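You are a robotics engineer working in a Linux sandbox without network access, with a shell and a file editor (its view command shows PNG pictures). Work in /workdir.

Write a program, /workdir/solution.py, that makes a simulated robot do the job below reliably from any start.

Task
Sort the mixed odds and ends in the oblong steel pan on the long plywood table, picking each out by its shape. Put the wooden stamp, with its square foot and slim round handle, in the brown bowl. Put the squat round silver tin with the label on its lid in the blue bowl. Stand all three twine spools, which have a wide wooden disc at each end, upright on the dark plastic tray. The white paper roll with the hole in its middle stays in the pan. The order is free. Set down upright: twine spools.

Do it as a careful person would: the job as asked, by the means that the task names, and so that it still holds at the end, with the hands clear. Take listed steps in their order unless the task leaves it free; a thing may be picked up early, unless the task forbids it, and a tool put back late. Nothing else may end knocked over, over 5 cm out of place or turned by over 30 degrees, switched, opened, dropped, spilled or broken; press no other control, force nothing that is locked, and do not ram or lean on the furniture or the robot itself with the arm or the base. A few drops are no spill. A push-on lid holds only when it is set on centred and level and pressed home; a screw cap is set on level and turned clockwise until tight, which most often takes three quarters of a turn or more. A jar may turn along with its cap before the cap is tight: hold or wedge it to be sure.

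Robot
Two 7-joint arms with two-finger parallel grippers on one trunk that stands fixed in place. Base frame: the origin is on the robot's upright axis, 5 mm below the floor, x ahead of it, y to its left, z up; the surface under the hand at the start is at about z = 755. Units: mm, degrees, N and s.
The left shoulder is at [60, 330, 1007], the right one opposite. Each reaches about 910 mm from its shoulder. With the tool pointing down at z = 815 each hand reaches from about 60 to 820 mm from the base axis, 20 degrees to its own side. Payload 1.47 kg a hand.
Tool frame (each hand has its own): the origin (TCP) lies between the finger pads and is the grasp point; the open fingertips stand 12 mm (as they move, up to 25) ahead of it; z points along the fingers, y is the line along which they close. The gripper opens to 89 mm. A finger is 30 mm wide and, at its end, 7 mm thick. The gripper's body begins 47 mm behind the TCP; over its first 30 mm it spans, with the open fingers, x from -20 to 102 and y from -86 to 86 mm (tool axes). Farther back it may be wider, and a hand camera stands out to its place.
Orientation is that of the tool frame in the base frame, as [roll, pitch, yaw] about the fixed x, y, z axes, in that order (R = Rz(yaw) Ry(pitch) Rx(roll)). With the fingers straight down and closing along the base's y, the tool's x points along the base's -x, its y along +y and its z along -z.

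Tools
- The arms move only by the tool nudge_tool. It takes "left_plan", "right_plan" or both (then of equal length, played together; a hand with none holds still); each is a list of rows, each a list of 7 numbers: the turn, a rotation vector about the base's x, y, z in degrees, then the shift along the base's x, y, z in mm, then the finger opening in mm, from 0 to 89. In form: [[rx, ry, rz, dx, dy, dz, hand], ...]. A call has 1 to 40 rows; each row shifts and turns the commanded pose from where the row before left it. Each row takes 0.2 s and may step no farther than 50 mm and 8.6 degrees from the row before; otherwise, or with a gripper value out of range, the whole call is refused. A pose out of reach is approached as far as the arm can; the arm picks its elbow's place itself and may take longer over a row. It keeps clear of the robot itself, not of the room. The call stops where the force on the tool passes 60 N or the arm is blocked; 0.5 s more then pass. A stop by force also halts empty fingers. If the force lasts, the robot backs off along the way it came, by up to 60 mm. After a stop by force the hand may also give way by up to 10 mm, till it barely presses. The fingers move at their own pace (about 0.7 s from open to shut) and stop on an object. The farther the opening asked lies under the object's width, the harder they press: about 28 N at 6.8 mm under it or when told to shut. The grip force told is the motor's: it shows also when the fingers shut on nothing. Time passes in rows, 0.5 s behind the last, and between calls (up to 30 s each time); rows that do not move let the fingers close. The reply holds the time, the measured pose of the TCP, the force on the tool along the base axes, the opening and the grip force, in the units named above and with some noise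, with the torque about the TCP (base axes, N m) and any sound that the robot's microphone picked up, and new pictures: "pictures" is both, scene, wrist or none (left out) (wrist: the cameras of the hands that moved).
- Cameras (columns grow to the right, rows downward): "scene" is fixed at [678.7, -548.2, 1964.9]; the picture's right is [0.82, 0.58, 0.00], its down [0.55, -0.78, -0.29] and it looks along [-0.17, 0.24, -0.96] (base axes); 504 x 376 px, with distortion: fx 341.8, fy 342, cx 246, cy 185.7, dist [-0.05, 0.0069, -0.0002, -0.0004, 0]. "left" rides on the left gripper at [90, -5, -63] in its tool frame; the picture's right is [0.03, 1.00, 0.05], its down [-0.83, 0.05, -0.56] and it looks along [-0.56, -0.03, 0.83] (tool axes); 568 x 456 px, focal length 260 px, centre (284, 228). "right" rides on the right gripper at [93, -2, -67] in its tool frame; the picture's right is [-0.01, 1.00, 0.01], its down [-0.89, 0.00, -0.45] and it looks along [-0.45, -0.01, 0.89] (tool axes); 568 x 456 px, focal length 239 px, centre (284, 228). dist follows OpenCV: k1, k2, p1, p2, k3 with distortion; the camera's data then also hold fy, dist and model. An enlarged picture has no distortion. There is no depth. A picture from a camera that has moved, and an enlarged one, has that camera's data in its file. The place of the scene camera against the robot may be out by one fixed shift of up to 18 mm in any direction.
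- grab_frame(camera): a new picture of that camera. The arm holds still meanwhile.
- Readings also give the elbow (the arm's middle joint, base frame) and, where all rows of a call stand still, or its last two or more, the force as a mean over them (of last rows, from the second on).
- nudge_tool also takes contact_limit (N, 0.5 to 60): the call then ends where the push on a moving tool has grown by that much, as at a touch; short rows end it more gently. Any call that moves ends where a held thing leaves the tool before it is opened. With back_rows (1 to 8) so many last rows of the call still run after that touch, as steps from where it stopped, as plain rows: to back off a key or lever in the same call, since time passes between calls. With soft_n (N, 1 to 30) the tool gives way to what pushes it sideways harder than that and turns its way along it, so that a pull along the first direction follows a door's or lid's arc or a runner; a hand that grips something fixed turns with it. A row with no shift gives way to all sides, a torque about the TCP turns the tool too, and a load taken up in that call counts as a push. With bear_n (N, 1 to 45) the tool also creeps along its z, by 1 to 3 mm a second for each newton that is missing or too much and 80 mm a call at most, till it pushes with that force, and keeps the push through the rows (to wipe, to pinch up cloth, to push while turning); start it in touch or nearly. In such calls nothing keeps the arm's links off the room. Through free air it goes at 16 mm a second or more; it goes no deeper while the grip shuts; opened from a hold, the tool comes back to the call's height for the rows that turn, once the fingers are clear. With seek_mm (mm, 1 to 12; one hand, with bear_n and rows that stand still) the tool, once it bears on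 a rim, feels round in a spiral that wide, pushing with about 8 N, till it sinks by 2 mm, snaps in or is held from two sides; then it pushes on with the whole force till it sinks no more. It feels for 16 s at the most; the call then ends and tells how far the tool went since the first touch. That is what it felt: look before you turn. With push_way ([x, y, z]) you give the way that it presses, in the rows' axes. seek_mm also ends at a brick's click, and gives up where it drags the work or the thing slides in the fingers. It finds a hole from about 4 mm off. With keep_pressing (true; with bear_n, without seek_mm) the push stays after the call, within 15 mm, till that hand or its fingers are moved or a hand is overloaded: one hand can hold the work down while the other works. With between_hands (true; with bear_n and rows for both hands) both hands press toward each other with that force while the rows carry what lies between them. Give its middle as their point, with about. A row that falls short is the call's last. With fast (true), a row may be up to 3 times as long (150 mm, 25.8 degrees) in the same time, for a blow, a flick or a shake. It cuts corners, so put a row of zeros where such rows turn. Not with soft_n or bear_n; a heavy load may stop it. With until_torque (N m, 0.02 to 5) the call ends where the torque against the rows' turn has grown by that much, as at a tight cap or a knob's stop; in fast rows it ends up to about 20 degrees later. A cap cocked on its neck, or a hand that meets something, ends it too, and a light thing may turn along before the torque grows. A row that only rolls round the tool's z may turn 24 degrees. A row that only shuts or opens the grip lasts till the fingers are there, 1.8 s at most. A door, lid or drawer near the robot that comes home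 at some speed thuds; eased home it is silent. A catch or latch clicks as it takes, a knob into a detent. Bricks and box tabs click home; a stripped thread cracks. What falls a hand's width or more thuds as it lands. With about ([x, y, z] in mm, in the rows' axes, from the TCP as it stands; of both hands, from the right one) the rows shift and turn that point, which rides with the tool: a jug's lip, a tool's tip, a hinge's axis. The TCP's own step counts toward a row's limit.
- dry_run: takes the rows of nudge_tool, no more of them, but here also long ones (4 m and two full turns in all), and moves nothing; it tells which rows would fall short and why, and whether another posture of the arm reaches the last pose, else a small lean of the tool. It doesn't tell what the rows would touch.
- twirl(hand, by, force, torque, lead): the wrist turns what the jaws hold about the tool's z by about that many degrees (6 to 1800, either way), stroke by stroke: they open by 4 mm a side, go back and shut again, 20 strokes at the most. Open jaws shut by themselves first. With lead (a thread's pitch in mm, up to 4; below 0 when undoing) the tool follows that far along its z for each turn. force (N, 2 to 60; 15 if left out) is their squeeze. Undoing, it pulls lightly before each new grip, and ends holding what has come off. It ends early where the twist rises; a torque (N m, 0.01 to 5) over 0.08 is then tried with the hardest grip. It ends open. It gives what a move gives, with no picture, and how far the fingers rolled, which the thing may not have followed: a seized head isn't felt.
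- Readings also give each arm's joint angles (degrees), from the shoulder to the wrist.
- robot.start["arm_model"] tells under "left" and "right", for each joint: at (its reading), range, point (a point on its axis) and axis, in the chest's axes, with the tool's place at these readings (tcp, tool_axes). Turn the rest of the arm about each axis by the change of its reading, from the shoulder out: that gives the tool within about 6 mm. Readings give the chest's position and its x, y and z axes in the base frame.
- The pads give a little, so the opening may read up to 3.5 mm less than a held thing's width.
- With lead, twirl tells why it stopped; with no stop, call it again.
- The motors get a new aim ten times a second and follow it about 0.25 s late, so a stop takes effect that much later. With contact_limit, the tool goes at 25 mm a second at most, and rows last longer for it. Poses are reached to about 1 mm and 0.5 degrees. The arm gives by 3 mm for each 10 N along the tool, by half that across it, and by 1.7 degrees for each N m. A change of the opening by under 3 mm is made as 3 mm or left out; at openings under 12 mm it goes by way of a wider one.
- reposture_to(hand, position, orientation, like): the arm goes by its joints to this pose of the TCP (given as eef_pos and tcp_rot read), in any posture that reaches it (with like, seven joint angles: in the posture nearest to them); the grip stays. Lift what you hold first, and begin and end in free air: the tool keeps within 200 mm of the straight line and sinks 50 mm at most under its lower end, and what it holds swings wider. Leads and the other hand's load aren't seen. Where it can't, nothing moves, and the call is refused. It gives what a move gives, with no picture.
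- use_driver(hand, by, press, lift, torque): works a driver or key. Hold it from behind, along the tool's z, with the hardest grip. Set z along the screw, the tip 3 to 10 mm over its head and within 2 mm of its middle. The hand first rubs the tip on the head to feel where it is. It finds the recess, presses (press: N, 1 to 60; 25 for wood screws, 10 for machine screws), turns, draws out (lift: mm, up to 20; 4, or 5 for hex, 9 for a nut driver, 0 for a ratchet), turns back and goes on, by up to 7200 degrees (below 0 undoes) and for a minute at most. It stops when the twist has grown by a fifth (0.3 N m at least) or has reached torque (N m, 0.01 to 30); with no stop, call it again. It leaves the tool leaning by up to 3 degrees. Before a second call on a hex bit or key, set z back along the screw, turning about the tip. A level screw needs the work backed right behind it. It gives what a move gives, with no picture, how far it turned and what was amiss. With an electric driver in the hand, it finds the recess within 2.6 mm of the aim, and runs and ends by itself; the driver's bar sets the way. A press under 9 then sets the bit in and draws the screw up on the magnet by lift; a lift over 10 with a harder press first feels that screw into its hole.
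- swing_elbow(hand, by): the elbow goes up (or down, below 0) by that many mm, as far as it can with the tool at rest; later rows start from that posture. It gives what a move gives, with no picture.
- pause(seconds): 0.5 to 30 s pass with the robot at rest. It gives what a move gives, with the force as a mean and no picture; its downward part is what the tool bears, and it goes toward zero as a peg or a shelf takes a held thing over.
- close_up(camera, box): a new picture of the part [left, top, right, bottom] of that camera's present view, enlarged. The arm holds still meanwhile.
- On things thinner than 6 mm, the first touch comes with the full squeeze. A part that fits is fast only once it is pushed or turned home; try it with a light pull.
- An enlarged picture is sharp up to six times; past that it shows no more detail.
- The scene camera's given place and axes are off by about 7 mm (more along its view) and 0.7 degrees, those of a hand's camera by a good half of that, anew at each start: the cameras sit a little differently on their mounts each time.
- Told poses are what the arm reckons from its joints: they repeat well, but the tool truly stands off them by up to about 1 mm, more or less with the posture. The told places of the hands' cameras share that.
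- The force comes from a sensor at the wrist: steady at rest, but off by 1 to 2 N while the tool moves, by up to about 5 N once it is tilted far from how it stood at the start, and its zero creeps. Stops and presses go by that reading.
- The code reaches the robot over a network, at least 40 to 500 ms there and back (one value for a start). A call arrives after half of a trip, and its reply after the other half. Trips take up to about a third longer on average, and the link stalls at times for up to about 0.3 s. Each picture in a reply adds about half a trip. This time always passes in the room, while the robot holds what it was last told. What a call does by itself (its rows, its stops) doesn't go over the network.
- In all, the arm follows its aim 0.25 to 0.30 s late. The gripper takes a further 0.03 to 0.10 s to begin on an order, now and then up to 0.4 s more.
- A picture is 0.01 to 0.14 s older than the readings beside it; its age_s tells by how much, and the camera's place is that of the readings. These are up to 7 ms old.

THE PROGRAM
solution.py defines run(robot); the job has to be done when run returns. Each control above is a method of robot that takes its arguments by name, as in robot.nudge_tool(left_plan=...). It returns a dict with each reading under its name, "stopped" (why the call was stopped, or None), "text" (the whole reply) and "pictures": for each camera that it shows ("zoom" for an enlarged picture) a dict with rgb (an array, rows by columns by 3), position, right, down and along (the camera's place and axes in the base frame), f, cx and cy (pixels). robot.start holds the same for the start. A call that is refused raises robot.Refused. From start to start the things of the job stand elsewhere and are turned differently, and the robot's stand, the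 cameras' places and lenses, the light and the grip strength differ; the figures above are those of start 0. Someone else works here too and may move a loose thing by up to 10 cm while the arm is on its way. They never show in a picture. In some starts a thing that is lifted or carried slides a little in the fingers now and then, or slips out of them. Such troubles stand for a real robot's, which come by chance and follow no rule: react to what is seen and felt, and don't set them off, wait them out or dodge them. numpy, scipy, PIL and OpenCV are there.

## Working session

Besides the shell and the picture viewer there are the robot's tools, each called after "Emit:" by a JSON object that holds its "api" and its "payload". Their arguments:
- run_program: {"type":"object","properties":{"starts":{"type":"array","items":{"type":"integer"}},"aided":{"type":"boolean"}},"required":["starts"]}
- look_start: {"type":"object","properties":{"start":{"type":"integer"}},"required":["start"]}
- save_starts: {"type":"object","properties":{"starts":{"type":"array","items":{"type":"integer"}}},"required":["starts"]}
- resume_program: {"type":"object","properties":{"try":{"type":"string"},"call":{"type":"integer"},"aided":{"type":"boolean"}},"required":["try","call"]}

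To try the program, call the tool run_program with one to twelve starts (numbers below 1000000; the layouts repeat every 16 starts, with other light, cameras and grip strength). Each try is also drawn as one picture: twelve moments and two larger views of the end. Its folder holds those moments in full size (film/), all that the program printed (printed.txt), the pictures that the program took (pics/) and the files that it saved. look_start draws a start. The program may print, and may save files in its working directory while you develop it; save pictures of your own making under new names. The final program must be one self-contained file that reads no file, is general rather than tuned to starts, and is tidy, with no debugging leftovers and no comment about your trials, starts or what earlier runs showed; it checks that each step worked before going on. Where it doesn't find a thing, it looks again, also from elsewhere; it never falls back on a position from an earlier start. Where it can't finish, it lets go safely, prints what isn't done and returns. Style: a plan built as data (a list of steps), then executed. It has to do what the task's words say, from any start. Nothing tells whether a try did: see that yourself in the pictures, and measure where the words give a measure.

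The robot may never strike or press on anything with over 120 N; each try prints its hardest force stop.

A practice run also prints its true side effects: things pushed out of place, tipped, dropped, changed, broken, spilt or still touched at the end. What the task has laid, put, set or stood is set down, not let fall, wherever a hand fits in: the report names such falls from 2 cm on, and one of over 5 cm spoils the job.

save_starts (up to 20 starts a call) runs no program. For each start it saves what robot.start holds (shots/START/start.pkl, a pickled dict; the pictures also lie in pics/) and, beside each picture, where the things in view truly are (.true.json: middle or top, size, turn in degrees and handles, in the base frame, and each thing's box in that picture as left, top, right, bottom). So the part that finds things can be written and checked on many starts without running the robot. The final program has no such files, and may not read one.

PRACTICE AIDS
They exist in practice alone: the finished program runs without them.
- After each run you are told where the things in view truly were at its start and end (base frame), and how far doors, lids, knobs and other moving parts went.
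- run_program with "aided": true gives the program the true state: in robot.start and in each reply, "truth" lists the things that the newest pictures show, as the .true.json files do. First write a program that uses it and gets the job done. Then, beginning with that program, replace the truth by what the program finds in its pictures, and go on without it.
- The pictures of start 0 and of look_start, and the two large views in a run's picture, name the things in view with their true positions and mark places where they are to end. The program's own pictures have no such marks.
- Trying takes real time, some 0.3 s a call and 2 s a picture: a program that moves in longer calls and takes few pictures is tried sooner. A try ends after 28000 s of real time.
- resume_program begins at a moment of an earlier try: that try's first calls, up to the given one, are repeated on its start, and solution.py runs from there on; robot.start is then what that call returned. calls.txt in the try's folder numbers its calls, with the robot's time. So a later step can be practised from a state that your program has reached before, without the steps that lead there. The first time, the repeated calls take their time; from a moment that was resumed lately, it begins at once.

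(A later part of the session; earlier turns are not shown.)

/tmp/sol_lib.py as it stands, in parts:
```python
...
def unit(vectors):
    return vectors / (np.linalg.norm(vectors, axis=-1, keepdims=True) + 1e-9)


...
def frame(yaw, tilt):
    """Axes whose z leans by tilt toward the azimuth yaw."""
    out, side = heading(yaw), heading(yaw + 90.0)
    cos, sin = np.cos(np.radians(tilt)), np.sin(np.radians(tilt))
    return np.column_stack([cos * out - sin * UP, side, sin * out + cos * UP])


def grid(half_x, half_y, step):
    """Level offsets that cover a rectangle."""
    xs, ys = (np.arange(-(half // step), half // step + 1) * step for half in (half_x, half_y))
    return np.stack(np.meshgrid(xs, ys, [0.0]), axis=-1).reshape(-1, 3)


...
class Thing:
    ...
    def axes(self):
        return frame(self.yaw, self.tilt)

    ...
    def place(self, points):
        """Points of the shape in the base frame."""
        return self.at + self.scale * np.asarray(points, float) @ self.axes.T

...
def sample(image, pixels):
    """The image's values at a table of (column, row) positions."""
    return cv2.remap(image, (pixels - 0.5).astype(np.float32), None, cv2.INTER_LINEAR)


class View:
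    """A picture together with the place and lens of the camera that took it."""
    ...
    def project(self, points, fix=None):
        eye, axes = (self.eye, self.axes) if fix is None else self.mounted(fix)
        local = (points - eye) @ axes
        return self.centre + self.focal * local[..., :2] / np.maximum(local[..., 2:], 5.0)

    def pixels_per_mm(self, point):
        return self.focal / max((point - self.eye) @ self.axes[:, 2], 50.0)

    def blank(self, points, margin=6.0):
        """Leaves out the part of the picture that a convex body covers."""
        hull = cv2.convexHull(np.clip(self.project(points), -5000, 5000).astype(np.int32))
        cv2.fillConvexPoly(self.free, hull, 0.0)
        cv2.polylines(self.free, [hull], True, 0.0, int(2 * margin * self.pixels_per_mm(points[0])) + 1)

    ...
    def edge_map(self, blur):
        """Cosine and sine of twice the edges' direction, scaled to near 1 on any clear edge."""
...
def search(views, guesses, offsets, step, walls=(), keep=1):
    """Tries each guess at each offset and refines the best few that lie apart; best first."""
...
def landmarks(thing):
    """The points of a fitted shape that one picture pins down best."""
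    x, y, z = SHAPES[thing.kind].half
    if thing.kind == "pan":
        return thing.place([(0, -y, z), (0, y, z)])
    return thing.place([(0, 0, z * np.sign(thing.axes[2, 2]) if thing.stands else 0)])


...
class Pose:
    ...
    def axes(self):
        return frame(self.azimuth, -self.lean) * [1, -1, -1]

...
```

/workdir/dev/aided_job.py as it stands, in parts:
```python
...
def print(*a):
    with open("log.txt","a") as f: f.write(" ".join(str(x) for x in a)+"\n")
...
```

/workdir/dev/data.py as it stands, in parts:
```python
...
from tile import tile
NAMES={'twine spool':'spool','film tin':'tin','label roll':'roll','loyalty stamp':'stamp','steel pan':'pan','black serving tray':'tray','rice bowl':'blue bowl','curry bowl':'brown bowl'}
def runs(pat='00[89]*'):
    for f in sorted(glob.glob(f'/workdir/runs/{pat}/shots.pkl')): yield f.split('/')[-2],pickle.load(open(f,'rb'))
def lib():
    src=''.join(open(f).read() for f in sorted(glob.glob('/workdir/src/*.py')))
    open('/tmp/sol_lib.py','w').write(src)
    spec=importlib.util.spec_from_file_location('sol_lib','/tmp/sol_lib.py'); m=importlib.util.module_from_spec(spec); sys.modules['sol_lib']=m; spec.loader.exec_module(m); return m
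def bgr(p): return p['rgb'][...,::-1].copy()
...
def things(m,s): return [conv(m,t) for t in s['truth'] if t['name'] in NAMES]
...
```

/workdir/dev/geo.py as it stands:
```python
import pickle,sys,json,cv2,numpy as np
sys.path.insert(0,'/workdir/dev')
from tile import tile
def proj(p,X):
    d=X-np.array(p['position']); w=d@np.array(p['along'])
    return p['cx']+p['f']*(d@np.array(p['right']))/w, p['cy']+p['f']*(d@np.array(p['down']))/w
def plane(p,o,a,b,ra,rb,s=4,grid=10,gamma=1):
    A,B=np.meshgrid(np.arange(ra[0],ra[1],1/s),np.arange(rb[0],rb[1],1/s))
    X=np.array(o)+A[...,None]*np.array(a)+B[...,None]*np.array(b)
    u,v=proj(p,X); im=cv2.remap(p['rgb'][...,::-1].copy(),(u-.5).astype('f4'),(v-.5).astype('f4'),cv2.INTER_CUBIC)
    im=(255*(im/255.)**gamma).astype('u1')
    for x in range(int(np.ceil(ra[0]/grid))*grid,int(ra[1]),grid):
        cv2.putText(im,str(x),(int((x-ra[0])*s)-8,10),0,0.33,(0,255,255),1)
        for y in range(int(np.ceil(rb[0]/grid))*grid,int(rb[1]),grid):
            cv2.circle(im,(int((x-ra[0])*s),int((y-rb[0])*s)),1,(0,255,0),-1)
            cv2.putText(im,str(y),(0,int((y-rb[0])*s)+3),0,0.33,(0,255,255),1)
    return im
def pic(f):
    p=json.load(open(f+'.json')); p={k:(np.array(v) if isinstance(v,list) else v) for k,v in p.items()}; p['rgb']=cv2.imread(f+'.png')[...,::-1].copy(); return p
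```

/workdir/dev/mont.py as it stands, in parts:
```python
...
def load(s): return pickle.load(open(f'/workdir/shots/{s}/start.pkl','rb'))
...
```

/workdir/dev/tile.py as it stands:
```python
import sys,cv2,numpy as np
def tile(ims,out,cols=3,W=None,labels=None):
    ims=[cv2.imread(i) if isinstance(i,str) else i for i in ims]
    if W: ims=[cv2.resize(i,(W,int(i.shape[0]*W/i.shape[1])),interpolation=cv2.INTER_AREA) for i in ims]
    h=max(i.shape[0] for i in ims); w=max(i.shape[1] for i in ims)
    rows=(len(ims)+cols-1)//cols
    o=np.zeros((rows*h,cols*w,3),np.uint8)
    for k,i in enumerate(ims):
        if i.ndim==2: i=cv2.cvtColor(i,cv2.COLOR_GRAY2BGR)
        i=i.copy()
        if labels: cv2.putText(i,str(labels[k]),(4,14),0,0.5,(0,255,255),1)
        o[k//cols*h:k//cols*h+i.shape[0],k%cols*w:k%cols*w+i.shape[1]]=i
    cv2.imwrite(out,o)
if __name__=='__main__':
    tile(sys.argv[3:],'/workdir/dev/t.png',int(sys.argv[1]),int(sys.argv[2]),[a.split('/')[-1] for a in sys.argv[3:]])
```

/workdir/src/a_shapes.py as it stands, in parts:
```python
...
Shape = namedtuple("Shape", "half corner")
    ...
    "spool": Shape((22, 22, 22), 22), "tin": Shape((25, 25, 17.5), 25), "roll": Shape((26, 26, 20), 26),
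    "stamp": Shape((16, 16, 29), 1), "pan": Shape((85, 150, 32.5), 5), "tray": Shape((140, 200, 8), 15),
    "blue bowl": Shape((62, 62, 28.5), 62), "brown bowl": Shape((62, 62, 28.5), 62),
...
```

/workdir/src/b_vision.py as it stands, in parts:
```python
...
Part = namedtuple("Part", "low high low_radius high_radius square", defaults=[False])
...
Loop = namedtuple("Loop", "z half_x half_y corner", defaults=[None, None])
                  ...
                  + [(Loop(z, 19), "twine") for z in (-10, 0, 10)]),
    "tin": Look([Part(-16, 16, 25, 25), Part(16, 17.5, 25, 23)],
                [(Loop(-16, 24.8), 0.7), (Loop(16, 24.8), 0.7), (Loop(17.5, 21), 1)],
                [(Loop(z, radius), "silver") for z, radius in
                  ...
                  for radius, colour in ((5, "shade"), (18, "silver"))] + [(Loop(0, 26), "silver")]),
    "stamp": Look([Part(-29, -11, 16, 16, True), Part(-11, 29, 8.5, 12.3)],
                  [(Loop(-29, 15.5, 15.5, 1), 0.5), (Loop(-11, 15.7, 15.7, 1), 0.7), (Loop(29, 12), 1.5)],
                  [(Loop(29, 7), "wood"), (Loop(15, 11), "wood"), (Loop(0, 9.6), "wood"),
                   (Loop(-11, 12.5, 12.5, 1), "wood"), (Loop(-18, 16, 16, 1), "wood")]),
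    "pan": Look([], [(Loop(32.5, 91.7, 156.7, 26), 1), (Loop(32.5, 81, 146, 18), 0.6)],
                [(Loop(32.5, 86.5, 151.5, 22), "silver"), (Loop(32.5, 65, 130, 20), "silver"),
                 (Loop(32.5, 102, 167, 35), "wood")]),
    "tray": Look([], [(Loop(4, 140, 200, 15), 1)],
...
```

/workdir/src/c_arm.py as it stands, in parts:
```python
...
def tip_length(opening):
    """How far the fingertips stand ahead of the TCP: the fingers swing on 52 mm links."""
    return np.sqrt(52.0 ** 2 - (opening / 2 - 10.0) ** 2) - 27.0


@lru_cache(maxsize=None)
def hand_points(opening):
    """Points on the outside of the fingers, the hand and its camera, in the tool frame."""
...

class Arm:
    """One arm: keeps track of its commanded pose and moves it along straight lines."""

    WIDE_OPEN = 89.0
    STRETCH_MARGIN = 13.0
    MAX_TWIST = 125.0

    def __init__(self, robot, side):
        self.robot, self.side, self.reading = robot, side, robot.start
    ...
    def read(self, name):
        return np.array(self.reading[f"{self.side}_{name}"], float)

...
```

View /workdir/dev/t.png

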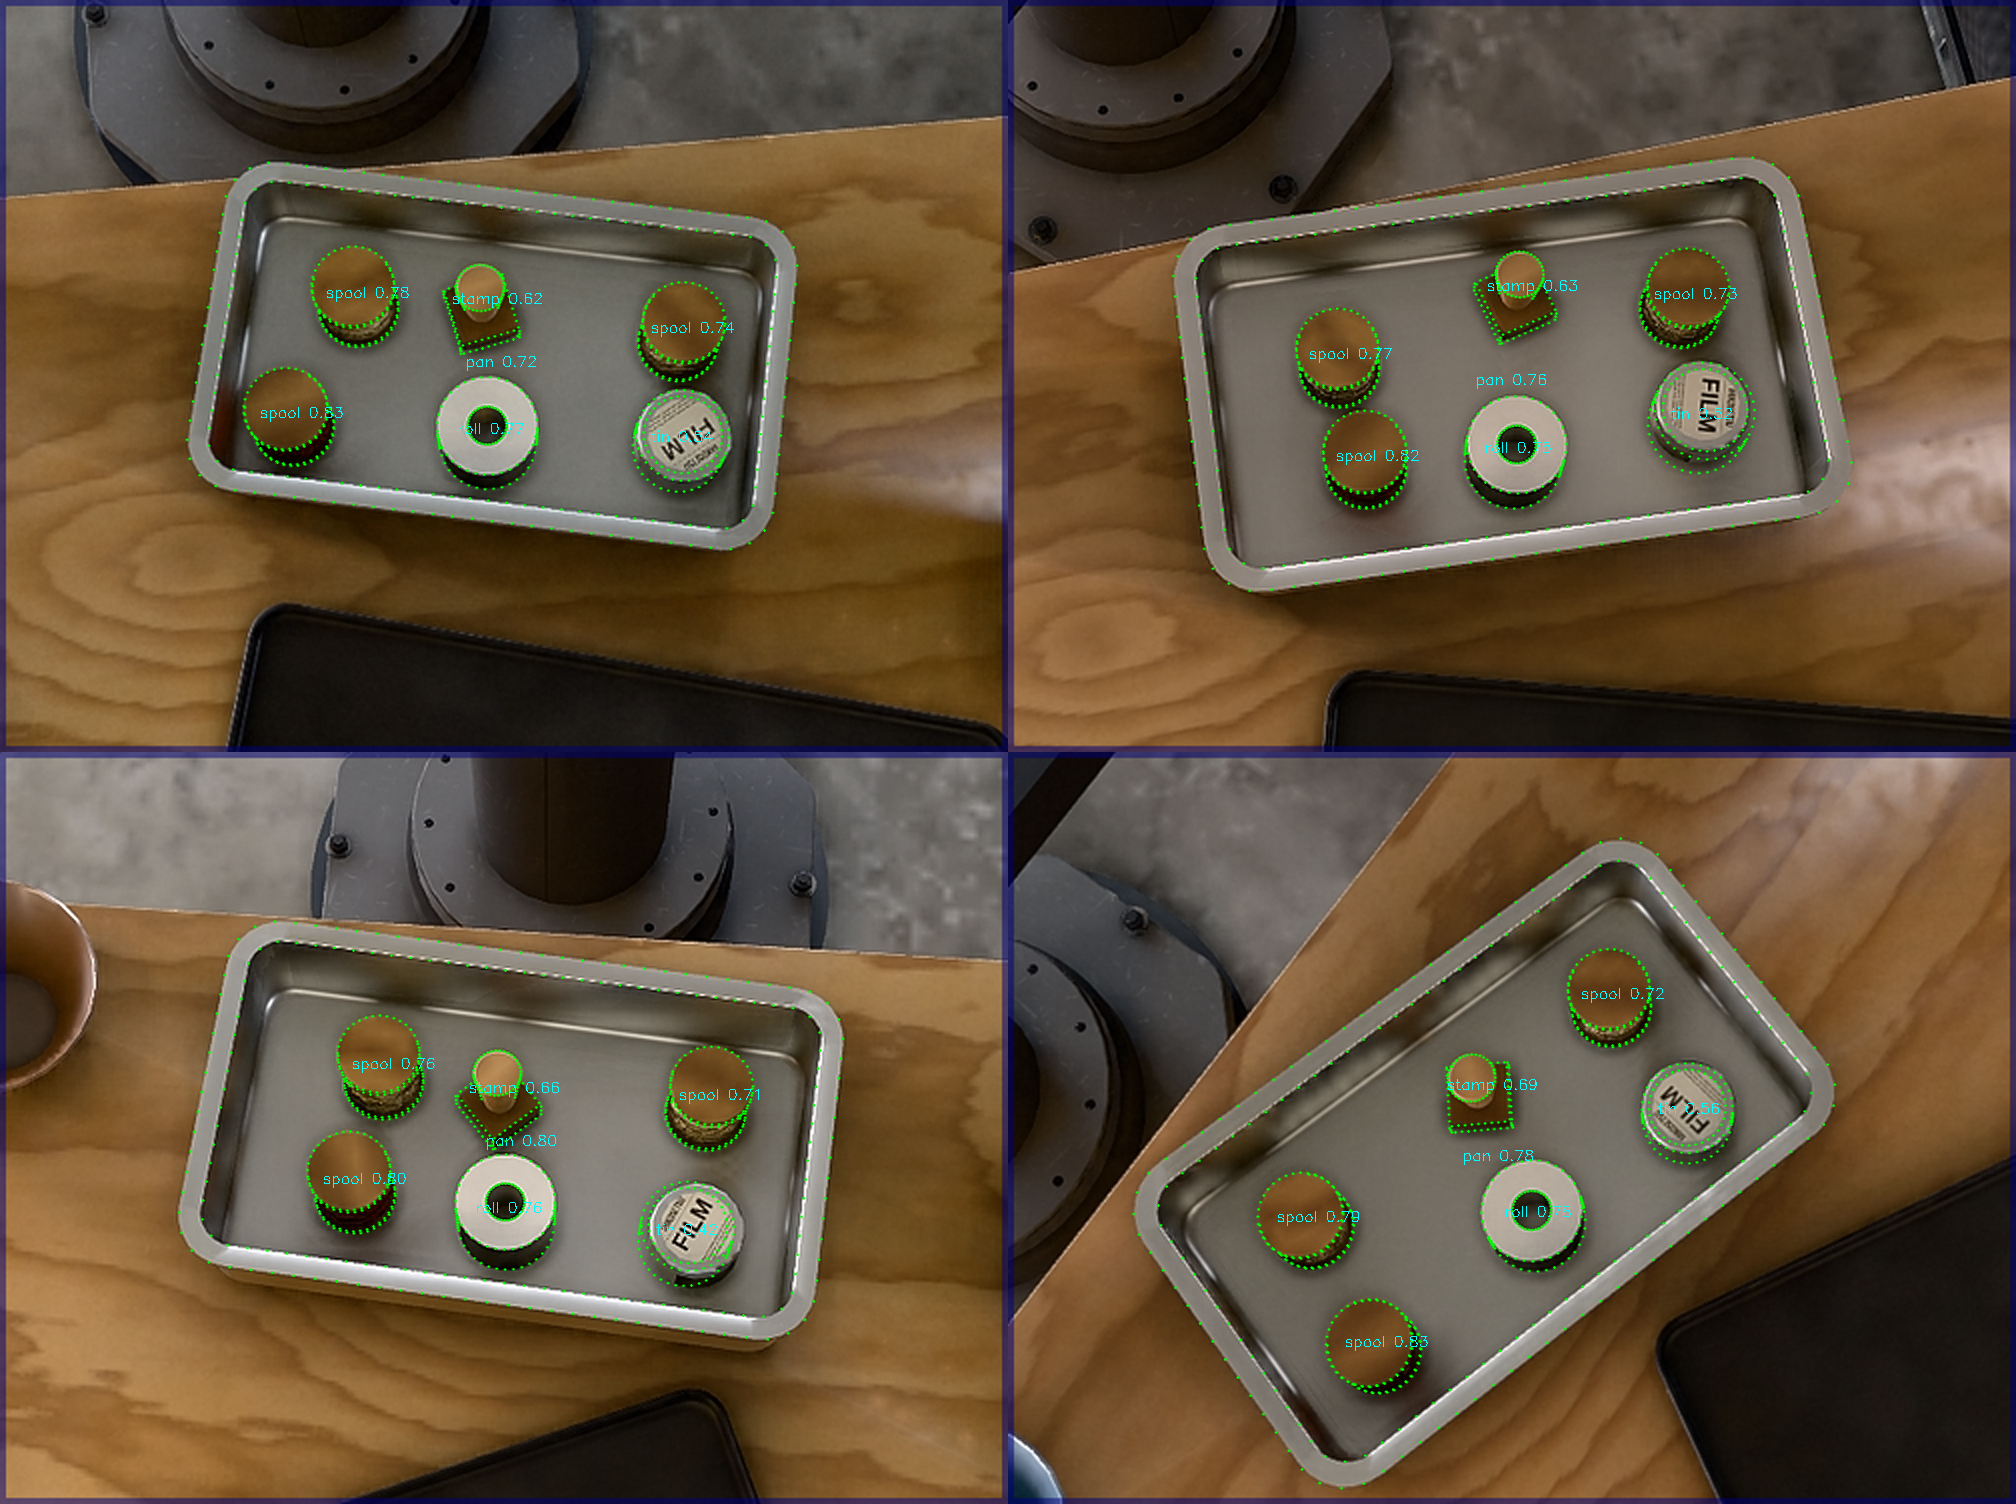

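```bash
cd /workdir && python3 - <<'E'
s=open('src/c_arm.py').read()
a=s.index('@lru_cache(maxsize=None)\ndef hand_points'); b=s.index('class Arm:')
s=s[:a]+'''def finger_points(opening, side):
    """Points on the outside of one finger (side: 1 or -1), in the tool frame."""
    # Each edge: half its width, how far it lies behind the pad's face, and back from the tip.
    edges = [(15, 0, 0), (15, 6.5, 0), (15, 6.5, 10), (15, 6.5, 20), (15, 6.5, 30), (15, 6.5, 39),
             (15, 0, 39), (6, 13.5, 9), (8.5, 13.5, 14), (8.5, 13.5, 26), (14, 14, 40), (14, 18, 45),
             (14, 22, 50), (14, 29, 57), (14, 36, 64), (7, 47, 74), (14, -8, 74)]
    return np.array([(x, side * (opening / 2 + behind), tip_length(opening) - back)
                     for half, behind, back in edges
                     for x in np.linspace(-half, half, 7 if back == 0 else 3)])


@lru_cache(maxsize=None)
def hand_points(opening):
    """Points on the outside of the fingers, the hand and its camera, in the tool frame."""
    slabs = [((-20, 20), 50, -47), ((-28, 28), 52, -90), ((-56, -30), 17, -85),
             ((-56, 45), 50, -135), ((-50, 50), 50, -190), ((78, 102), 14, -50), ((106,), 14, -66)]
    body = [(x, y, z) for xs, half, z in slabs for x in xs for y in np.linspace(-half, half, 5)]
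    return np.concatenate([finger_points(opening, -1), finger_points(opening, 1), body])


'''+s[b:]
open('src/c_arm.py','w').write(s)
E
cd dev && cat >> data.py <<'E'
from scipy.spatial.transform import Rotation as Rot
def tool(s):
    r=s['reading']; d=s['side']; return np.array(r[d+'_eef_pos']),Rot.from_euler('xyz',r[d+'_tcp_rot'],degrees=True).as_matrix(),r[d+'_grip_width']
def view(m,s,fix=None):
    cam=s['side'] or 'scene'; v=m.View(cam,s['pic'],fix[cam] if fix and cam in fix else np.zeros(6))
    if s['side']:
        at,R,w=tool(s)
        for d in (-1,1): v.blank(at+m.finger_points(w,d)@R.T,1.5)
    return v
def world(m,S,s):
    T=things(m,s)
    for t in things(m,S[0]):
        if t.kind in ('pan','roll','tray','blue bowl','brown bowl') and t.kind not in [u.kind for u in T]: T.append(t)
    return T
E
cat > t_cal.py <<'E'
from data import *
from scipy.optimize import least_squares
m=lib(); FIX={}
for n,S in runs():
    fix={c:np.zeros(6) for c in('left','right','scene')}; obs={c:[] for c in fix}
    for s in S[3:]:
        if s['tag'].split()[0] not in('cal','hover','zoom','down','after'): continue
        v=view(m,s); T=world(m,S,s); pan=[t for t in T if t.kind=='pan']
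        for t in T:
            if t.kind not in('spool','roll','stamp') or t.tilt>2: continue
            p=v.project(m.landmarks(t))[0]
            if not(30<p[0]<v.rgb.shape[1]-30 and 30<p[1]<v.rgb.shape[0]-30): continue
            r=10 if s['side'] else 28
            F=m.search([v],[t],m.grid(r,r,2),2,pan)
            if F and F[0].score>0.5: obs[v.camera].append((v,m.landmarks(t)[0],v.project(m.landmarks(F[0]))[0],t.kind,s['tag']))
    for c,O in obs.items():
        if not O: continue
        f=lambda x:np.concatenate([(v.project(X,x)-p)/v.pixels_per_mm(X) for v,X,p,_,_ in O]+[x/np.array([30,30,30,3,3,3])])
        x=least_squares(f,np.zeros(6),loss='soft_l1').x; fix[c]=x; r=f(x)[:-6]
        print(n,c,len(O),np.round(x,2),'med',np.median(abs(r)).round(2),'max',abs(r).max().round(1))
    FIX[n]=fix
pickle.dump(FIX,open('fix.pkl','wb'))
E
time python3 t_cal.py
```

```text
008_start3 left 41 [-2.58  0.67 -1.11  0.19  0.22 -0.15] med 0.28 max 1.1
008_start3 right 28 [ 0.2   3.26 -3.68 -0.1   0.07  0.06] med 0.29 max 1.1
008_start3 scene 10 [ 6.72 -3.46 13.69 -0.4  -0.12  0.16] med 0.18 max 0.7
009_start0 left 12 [-0.04  0.78  7.96  0.35  0.34  0.03] med 0.24 max 0.9
009_start0 right 44 [-4.27 -0.63 -5.48 -0.12  0.19  0.43] med 0.36 max 2.0
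009_start0 scene 9 [ 2.72 -3.01  9.2   0.07  0.04  0.37] med 0.24 max 0.7
009_start1 left 18 [ 3.67 -3.44 -1.07 -0.29 -0.33  0.32] med 0.27 max 1.1
009_start1 right 49 [ 1.65  3.83 -4.97  0.03 -0.12  0.04] med 0.23 max 0.8
009_start1 scene 9 [  1.86 -13.    12.78  -0.2   -0.38  -0.61] med 0.33 max 0.8
009_start13 left 49 [-4.4  -0.28  6.42 -0.26 -0.12  0.05] med 0.38 max 2.1
009_start13 scene 14 [  3.65 -12.68  18.2    0.04   0.27   0.15] med 0.21 max 0.9
009_start16 left 13 [ 2.09 -3.48 -3.39 -0.02  0.05  0.07] med 0.24 max 0.8
009_start16 right 43 [ 0.27  2.61 -1.13 -0.12 -0.22  0.19] med 0.18 max 1.1
009_start16 scene 9 [-4.88 -3.04 12.2  -0.4   0.18 -0.43] med 0.1 max 0.3
009_start2 left 12 [-0.86 -0.48  8.01 -0.4  -0.18  0.23] med 0.17 max 1.1
009_start2 right 57 [-0.63  3.22  4.54 -0.14 -0.15 -0.29] med 0.26 max 1.4
009_start2 scene 10 [-4.28 -3.54  0.07 -0.48  0.52 -0.72] med 0.14 max 0.6
009_start4 left 41 [-1.4  -2.6   1.37  0.13  0.03 -0.11] med 0.31 max 2.3
009_start4 right 28 [ 0.86 -2.36 -4.1  -0.43 -0.18  0.11] med 0.36 max 2.1
009_start4 scene 9 [ 6.19  9.95 17.93  0.31 -0.   -0.39] med 0.1 max 0.6
009_start7 left 35 [ 0.63 -5.08  1.47 -0.12  0.13  0.59] med 0.27 max 1.2
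009_start7 right 31 [ 0.3  -1.31 -2.11  0.03  0.7  -0.39] med 0.3 max 1.0
009_start7 scene 11 [-3.33 -2.18  7.61  0.26  0.87 -0.88] med 0.24 max 0.6
009_start8 left 28 [-4.69 -0.85 -4.83  0.36  0.31  0.32] med 0.27 max 1.0
009_start8 right 41 [-1.96  2.14  1.98  0.33 -0.01  0.  ] med 0.32 max 1.5
009_start8 scene 14 [-8.01  1.63 17.38  0.37 -0.02  0.38] med 0.16 max 0.5
009_start9 left 42 [-0.61 -2.97 -1.45  0.2  -0.42  0.13] med 0.28 max 1.1
009_start9 right 19 [ 0.53 -0.54  1.91  0.18  0.25  0.3 ] med 0.3 max 1.2
009_start9 scene 13 [-5.95 -0.82 -1.49 -0.41 -0.14  0.33] med 0.25 max 0.6
real	0m26.797s
user	0m26.383s
sys	0m0.590s
```

```bash
cd /workdir/dev && cat > t_loops.py <<'E'
from data import *
m=lib(); FIX=pickle.load(open('fix.pkl','rb'))
RNG={'tin':((14,28),(-20,21)),'spool':((14,28),(-25,25)),'roll':((6,30),(-23,23)),'stamp':((5,16),(-14,32)),'blue bowl':((18,66),(-30,32)),'brown bowl':((18,66),(-30,32))}
acc={}
ang=np.radians(np.arange(0,360,10)); C=np.c_[np.cos(ang),np.sin(ang),0*ang]; Tg=np.c_[-np.sin(ang),np.cos(ang),0*ang]
for n,S in runs():
    for s in S[3:]:
        if s['tag'].split()[0] not in('cal','hover','zoom','down','after','carry'): continue
        v=view(m,s,FIX[n]); T=things(m,s); em=v.edge_map(1)
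        for t in T:
            if t.kind not in RNG or t.tilt>2: continue
            p=v.project(t.at)
            if not(40<p[0]<v.rgb.shape[1]-40 and 40<p[1]<v.rgb.shape[0]-40) or v.pixels_per_mm(t.at)<0.7: continue
            (r0,r1),(z0,z1)=RNG[t.kind]; R,Zz=np.meshgrid(np.arange(r0,r1,.5),np.arange(z1,z0,-.5))
            P=t.at+R.reshape(-1,1,1)*C+Zz.reshape(-1,1,1)*m.UP; px=v.project(P); al=m.unit(v.project(P+Tg)-px); e=m.sample(em,px)
            mt=(e[...,0]*(al[...,1]**2-al[...,0]**2)-2*e[...,1]*al[...,0]*al[...,1])*m.sample(v.free,px)
            acc.setdefault(t.kind,[]).append(mt.mean(1).reshape(R.shape))
ims=[]
for k,A in acc.items():
    A=np.mean(A,0); (r0,r1),(z0,z1)=RNG[k]; pk=(cv2.dilate(A,np.ones((5,5)))==A)&(A>0.3)
    print(k,len(acc[k]),[(r0+.5*j,z1-.5*i,round(A[i,j],2)) for i,j in zip(*map(lambda a:a.tolist(),np.nonzero(pk)))].__str__().replace('np.float64',''))
    im=cv2.applyColorMap((A.clip(0,1)*255).astype('u1'),cv2.COLORMAP_JET); ims.append(cv2.resize(im,None,fx=4,fy=4,interpolation=0))
tile(ims,'t.png',3,labels=list(acc))
ims=[]
for n,S in runs():
    for s in S:
        if s['tag'] in('hover tin','down tin') or s is S[3]:
            v=view(m,s,FIX[n]); t=[t for t in things(m,s) if t.kind=='tin'][0]; p=v.project(t.at); k=3.5/v.pixels_per_mm(t.at)
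            ims.append(cv2.warpAffine(bgr(s['pic']),np.array([[k,0,140-k*p[0]],[0,k,140-k*p[1]]]),(280,280),flags=cv2.INTER_CUBIC))
tile(ims[:24],'t2.png',6)
E
time python3 t_loops.py
```

```text
stamp 166 [(13.0, 28.5, (0.56))]
tin 173 [(19.0, 18.0, (0.5)), (24.5, 16.5, (0.58))]
spool 557 [(21.5, 22.0, (0.6)), (22.0, -20.5, (0.39))]
roll 212 [(10.0, 20.5, (0.62)), (26.0, 20.5, (0.6))]
brown bowl 51 [(60.0, 29.0, (0.46)), (61.0, 26.0, (0.45)), (48.0, 14.0, (0.32)), (49.0, 9.5, (0.33)), (48.5, 2.5, (0.33)), (29.0, -23.0, (0.4)), (34.0, -24.5, (0.3))]
blue bowl 40 [(61.5, 27.5, (0.62)), (26.5, 18.0, (0.33)), (33.5, 16.0, (0.3)), (30.5, 15.5, (0.32)), (19.0, 12.0, (0.32)), (24.5, 11.0, (0.47)), (22.5, 6.0, (0.34)), (45.5, 5.0, (0.48)), (24.0, 3.5, (0.33)), (46.0, 1.0, (0.48)), (29.5, 0.0, (0.33)), (25.0, -1.0, (0.33)), (44.5, -1.5, (0.47)), (26.0, -3.5, (0.33)), (26.0, -10.5, (0.34)), (32.0, -10.5, (0.34)), (54.5, -15.0, (0.39)), (29.0, -21.0, (0.43)), (52.5, -21.5, (0.38)), (33.5, -25.5, (0.32)), (29.5, -28.0, (0.37))]
real	0m24.145s
user	0m23.969s
sys	0m1.167s
```

View /workdir/dev/t.png

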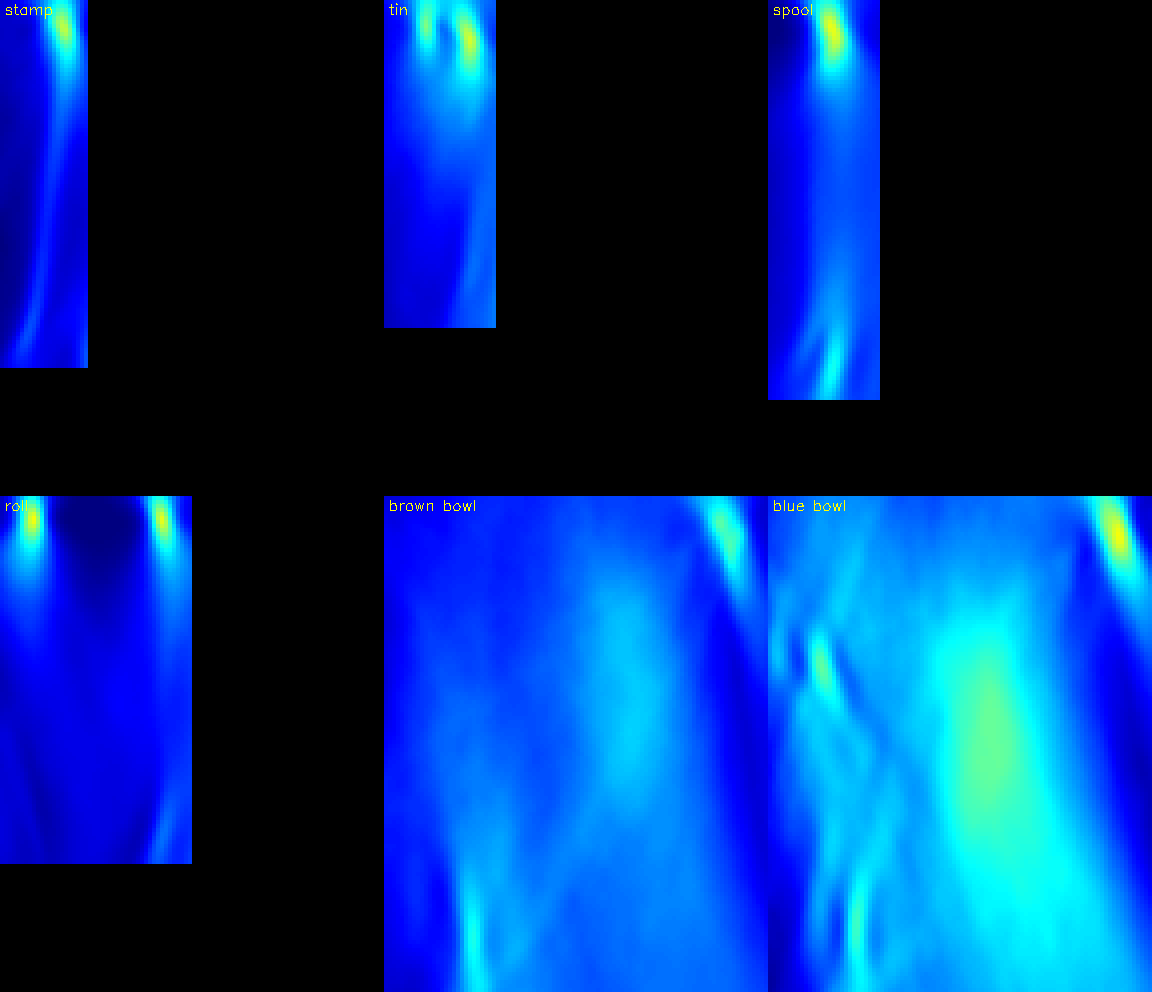

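View /workdir/dev/t2.png

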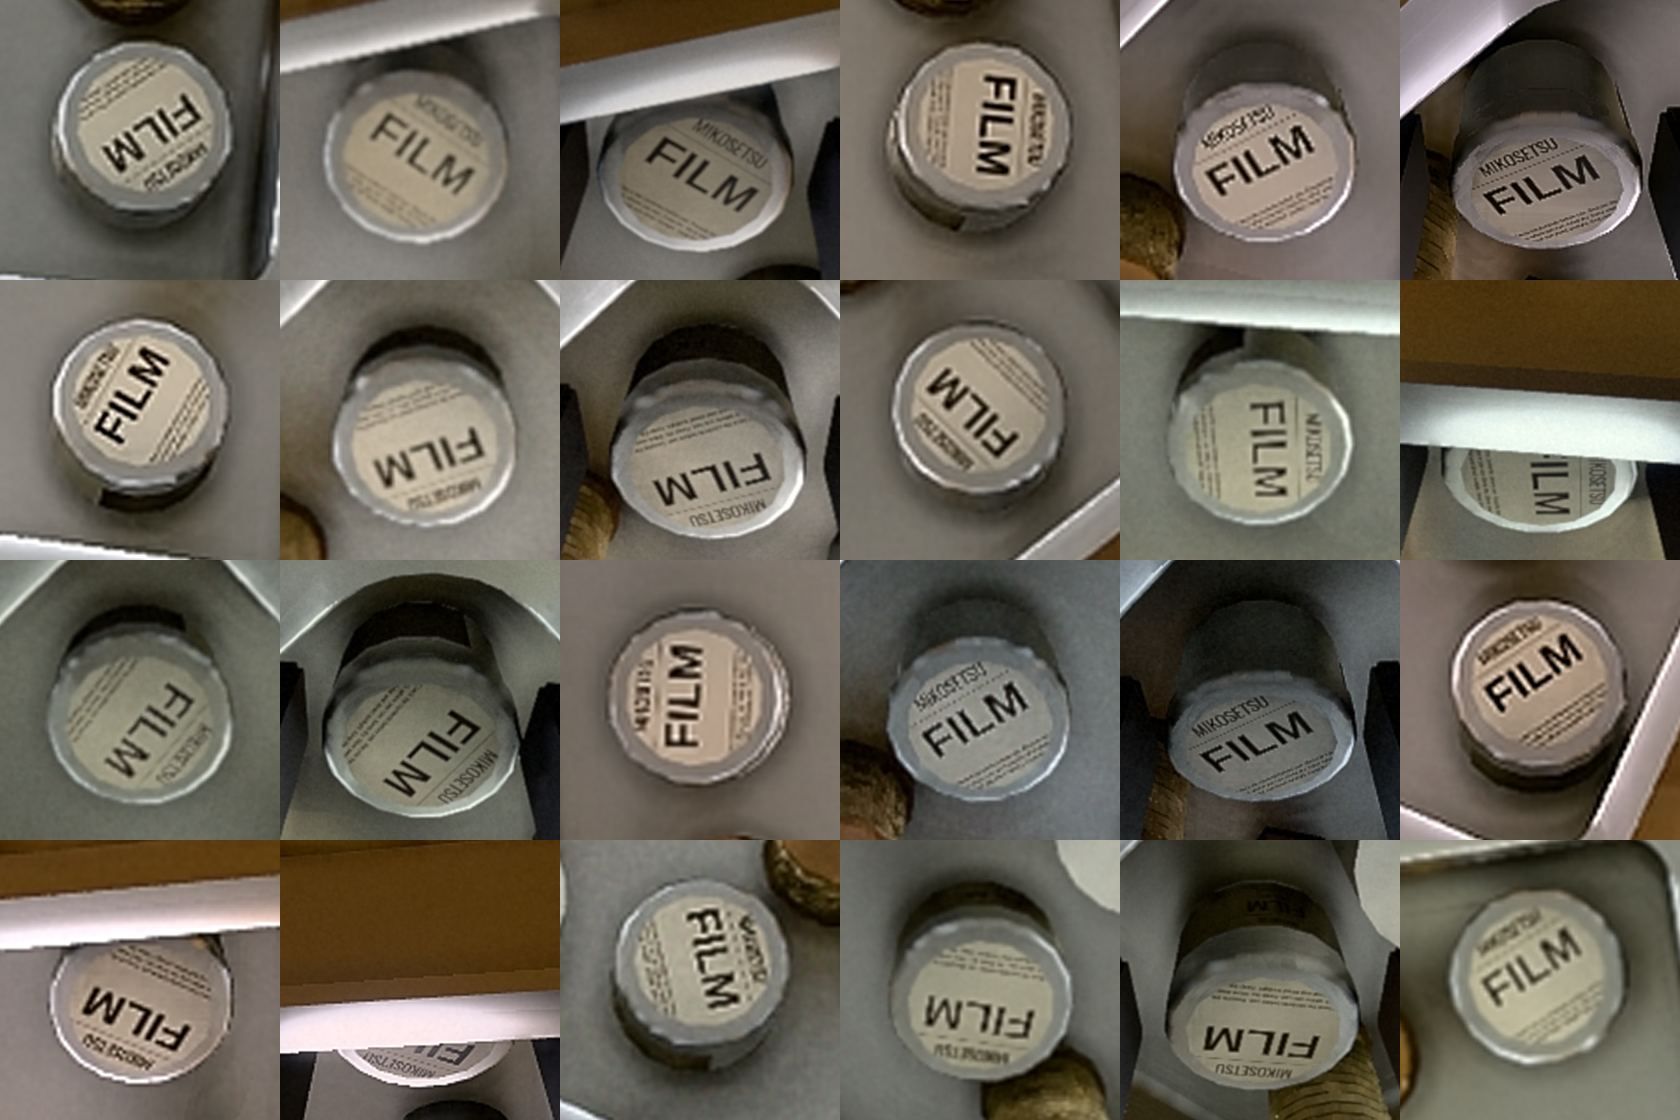

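```bash
cd /workdir/dev && cat > t_loops2.py <<'E'
from data import *
m=lib(); FIX=pickle.load(open('fix.pkl','rb'))
def sc(v,P,Tg):
    px=v.project(P); al=m.unit(v.project(P+Tg)-px); e=m.sample(v.edge_map(1),px); f=m.sample(v.free,px)
    return ((e[...,0]*(al[...,1]**2-al[...,0]**2)-2*e[...,1]*al[...,0]*al[...,1])*f).sum(1),f.sum(1)
from geo import plane
ims=[]
for n,S in runs():
    V=[view(m,s,FIX[n]) for s in S[3:] if s['tag'] in('cal','zoom pan')]; t=[t for t in things(m,S[0]) if t.kind=='pan'][0]
    o=[]
    for ax,h,other in((0,85,110),(1,150,50)):
        D,Zz=np.meshgrid(np.arange(-12,14,.5),np.arange(-6,5,.5)); u=np.linspace(-other,other,20)
        P=np.zeros((D.size,40,3)); P[:,:20,ax]=h*t.scale+D.reshape(-1,1); P[:,20:,ax]=-P[:,:20,ax]; P[...,1-ax]=np.r_[u,u]; P[...,2]=32.5*t.scale+Zz.reshape(-1,1)
        Tg=t.axes[:,1-ax]; r=np.sum([sc(v,t.at+P@t.axes.T,Tg) for v in V],0); A=(r[0]/r[1]).reshape(D.shape)
        pk=(cv2.dilate(A,np.ones((7,7)))==A)&(A>0.4); o.append([(D[i,j].item(),Zz[i,j].item(),round(A[i,j].item(),2)) for i,j in zip(*np.nonzero(pk))])
    print(n,round(t.scale,3),[x['size'] for x in S[0]['truth'] if x['name']=='steel pan'],o)
    v=V[0]; p=dict(S[3]['pic'],position=v.eye,right=v.axes[:,0],down=v.axes[:,1],along=v.axes[:,2])
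    ims.append(plane(p,t.place([0,0,32.5]),t.axes[:,0]*t.scale,t.axes[:,1]*t.scale,(30,110),(95,175),5))
tile(ims[:8],'t.png',4)
E
time python3 t_loops2.py
```

```text
008_start3 0.94 [[160.0, 282.0, 61.0]] [[(-4.5, -6.0, 0.47), (-0.5, -2.5, 0.57), (-9.5, -1.0, 0.4), (-3.0, 1.5, 0.71), (8.0, 2.0, 0.85)], [(-11.0, -6.0, 0.48), (-7.0, -6.0, 0.53), (-2.0, -6.0, 0.6), (0.5, -1.5, 0.51), (8.5, 1.0, 0.84), (-3.0, 1.5, 0.72)]]
009_start0 1.047 [[178.0, 314.0, 68.0]] [[(-9.0, -6.0, 0.44), (-3.0, -1.5, 0.69), (8.5, 0.5, 0.8)], [(-7.5, -5.0, 0.61), (-3.5, -0.5, 0.66), (-12.0, 0.0, 0.57), (8.5, 0.0, 0.8), (-8.0, 3.5, 0.51), (-12.0, 4.5, 0.54)]]
009_start1 1.027 [[175.0, 308.0, 67.0]] [[(-9.5, -5.0, 0.42), (-3.0, -1.5, 0.73), (8.5, 1.0, 0.7)], [(-8.0, -6.0, 0.54), (-3.5, 2.0, 0.73), (8.0, 2.0, 0.85), (-9.0, 4.5, 0.51)]]
009_start13 1.04 [[177.0, 312.0, 68.0]] [[(-9.0, -6.0, 0.48), (-3.0, -2.0, 0.83), (9.0, 0.0, 0.85), (-12.0, 4.5, 0.44)], [(-11.0, -6.0, 0.51), (-8.0, -6.0, 0.56), (-3.0, -5.5, 0.59), (-8.5, -2.5, 0.57), (8.5, 0.5, 0.82), (-4.0, 1.0, 0.73), (-8.5, 4.5, 0.6)]]
009_start16 1.047 [[178.0, 314.0, 68.0]] [[(-9.0, -6.0, 0.49), (-3.0, -1.0, 0.72), (8.5, 0.5, 0.83), (-10.0, 4.5, 0.41)], [(-7.0, -6.0, 0.46), (-12.0, -1.5, 0.48), (9.0, 0.0, 0.85), (-3.5, 1.5, 0.7), (-12.0, 4.5, 0.43), (-8.5, 4.5, 0.47)]]
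009_start2 1.017 [[173.0, 305.0, 66.0]] [[(-8.0, -6.0, 0.41), (-3.0, -1.0, 0.74), (8.5, 0.5, 0.85)], [(-8.0, -6.0, 0.55), (-2.5, -3.0, 0.59), (9.0, -0.5, 0.76), (-7.0, 4.5, 0.48)]]
009_start4 1.03 [[175.0, 309.0, 67.0]] [[(11.5, -6.0, 0.63), (-3.5, 0.0, 0.71), (8.5, 0.5, 0.76)], [(-8.0, -6.0, 0.51), (-3.0, -2.0, 0.74), (9.0, -1.0, 0.86), (-7.5, 3.5, 0.55)]]
009_start7 0.943 [[161.0, 283.0, 61.0]] [[(-3.5, -6.0, 0.48), (-3.0, 0.5, 0.69), (8.0, 1.0, 0.85)], [(-12.0, -6.0, 0.5), (-8.5, -6.0, 0.54), (-8.5, -4.0, 0.54), (8.0, 0.5, 0.85), (-3.0, 1.5, 0.71), (-7.5, 4.5, 0.5)]]
009_start8 0.937 [[159.0, 281.0, 61.0]] [[(-3.0, -0.5, 0.75), (8.0, 1.0, 0.85)], [(-12.0, -6.0, 0.51), (-7.5, -6.0, 0.58), (-2.0, -6.0, 0.57), (8.0, 1.0, 0.76), (-2.5, 1.5, 0.66), (-8.5, 4.5, 0.56)]]
009_start9 0.97 [[165.0, 291.0, 63.0]] [[(-3.5, 0.5, 0.7), (8.0, 1.5, 0.88)], [(-12.0, -6.0, 0.49), (-9.5, -6.0, 0.5), (-6.5, -6.0, 0.5), (1.0, -3.0, 0.43), (-3.5, 0.5, 0.7), (8.5, 0.5, 0.74)]]
real	0m3.837s
user	0m3.731s
sys	0m0.324s
```

View /workdir/dev/t.png

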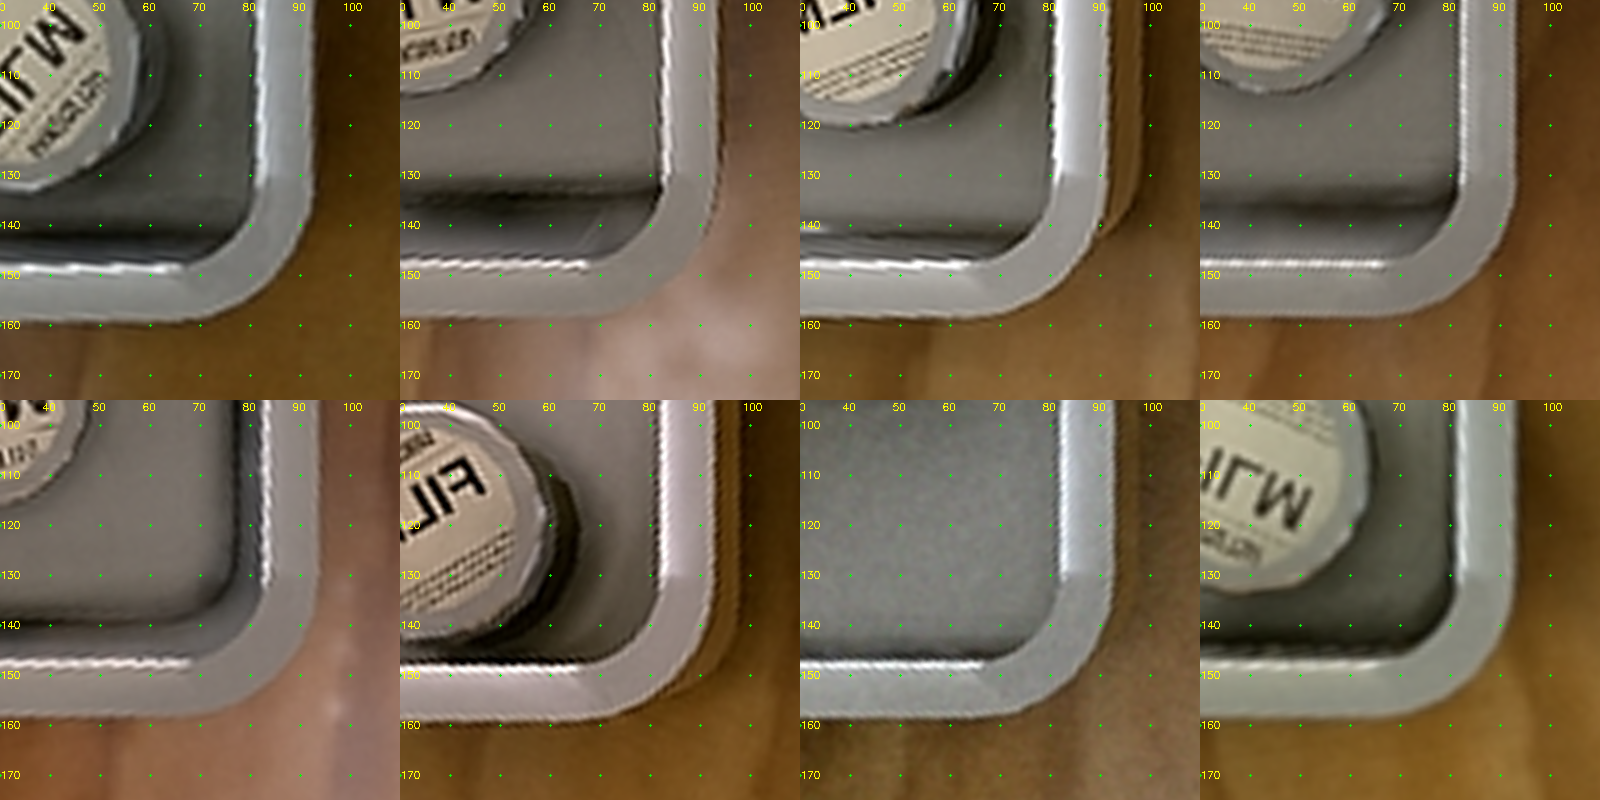

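```bash
cd /workdir && python3 - <<'E'
s=open('src/b_vision.py').read()
s=s.replace('''[Part(-16, 16, 25, 25), Part(16, 17.5, 25, 23)],
                [(Loop(-16, 24.8), 0.7), (Loop(16, 24.8), 0.7), (Loop(17.5, 21), 1)],''','''[Part(-16, 16.5, 24, 24.7)],
                [(Loop(-16, 24), 0.6), (Loop(16.5, 24.6), 1), (Loop(17.5, 19), 1)],''')
s=s.replace("Part(-11, 29, 8.5, 12.3)","Part(-11, 28.5, 8.5, 12.8)").replace("(Loop(29, 12), 1.5)","(Loop(28.5, 12.8), 1.5)")
s=s.replace("[(Loop(32.5, 91.7, 156.7, 26), 1), (Loop(32.5, 81, 146, 18), 0.6)]","[(Loop(33, 93.3, 158.4, 28), 1), (Loop(32.5, 82, 146.8, 17), 0.6)]").replace("Loop(32.5, 86.5, 151.5, 22)","Loop(32.5, 87.5, 152.5, 22)").replace("Loop(32.5, 102, 167, 35)","Loop(32.5, 104, 169, 38)")
open('src/b_vision.py','w').write(s)
s=open('src/a_shapes.py').read()
s=s.replace('Shape((85, 150, 32.5), 5)','Shape((85, 150, 32.5), 20)')
open('src/a_shapes.py','w').write(s)
E
cd dev; cat > /tmp/v.py <<'E'
import sys; sys.path.insert(0,'/workdir/dev')
from data import *
ims=[];i2=[]
for n,S in runs():
    ims.append(bgr(S[2]['pic'])); i2+=[bgr(s['pic']) for s in sorted(S[-4:],key=lambda s:s['tag']) if s['tag']!='zoom pan']
tile(ims[:9],'/workdir/dev/t.png',3,620)
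tile(i2,'/workdir/dev/t2.png',6,320)
E
python3 /tmp/v.py
```

```text
(no output)
```

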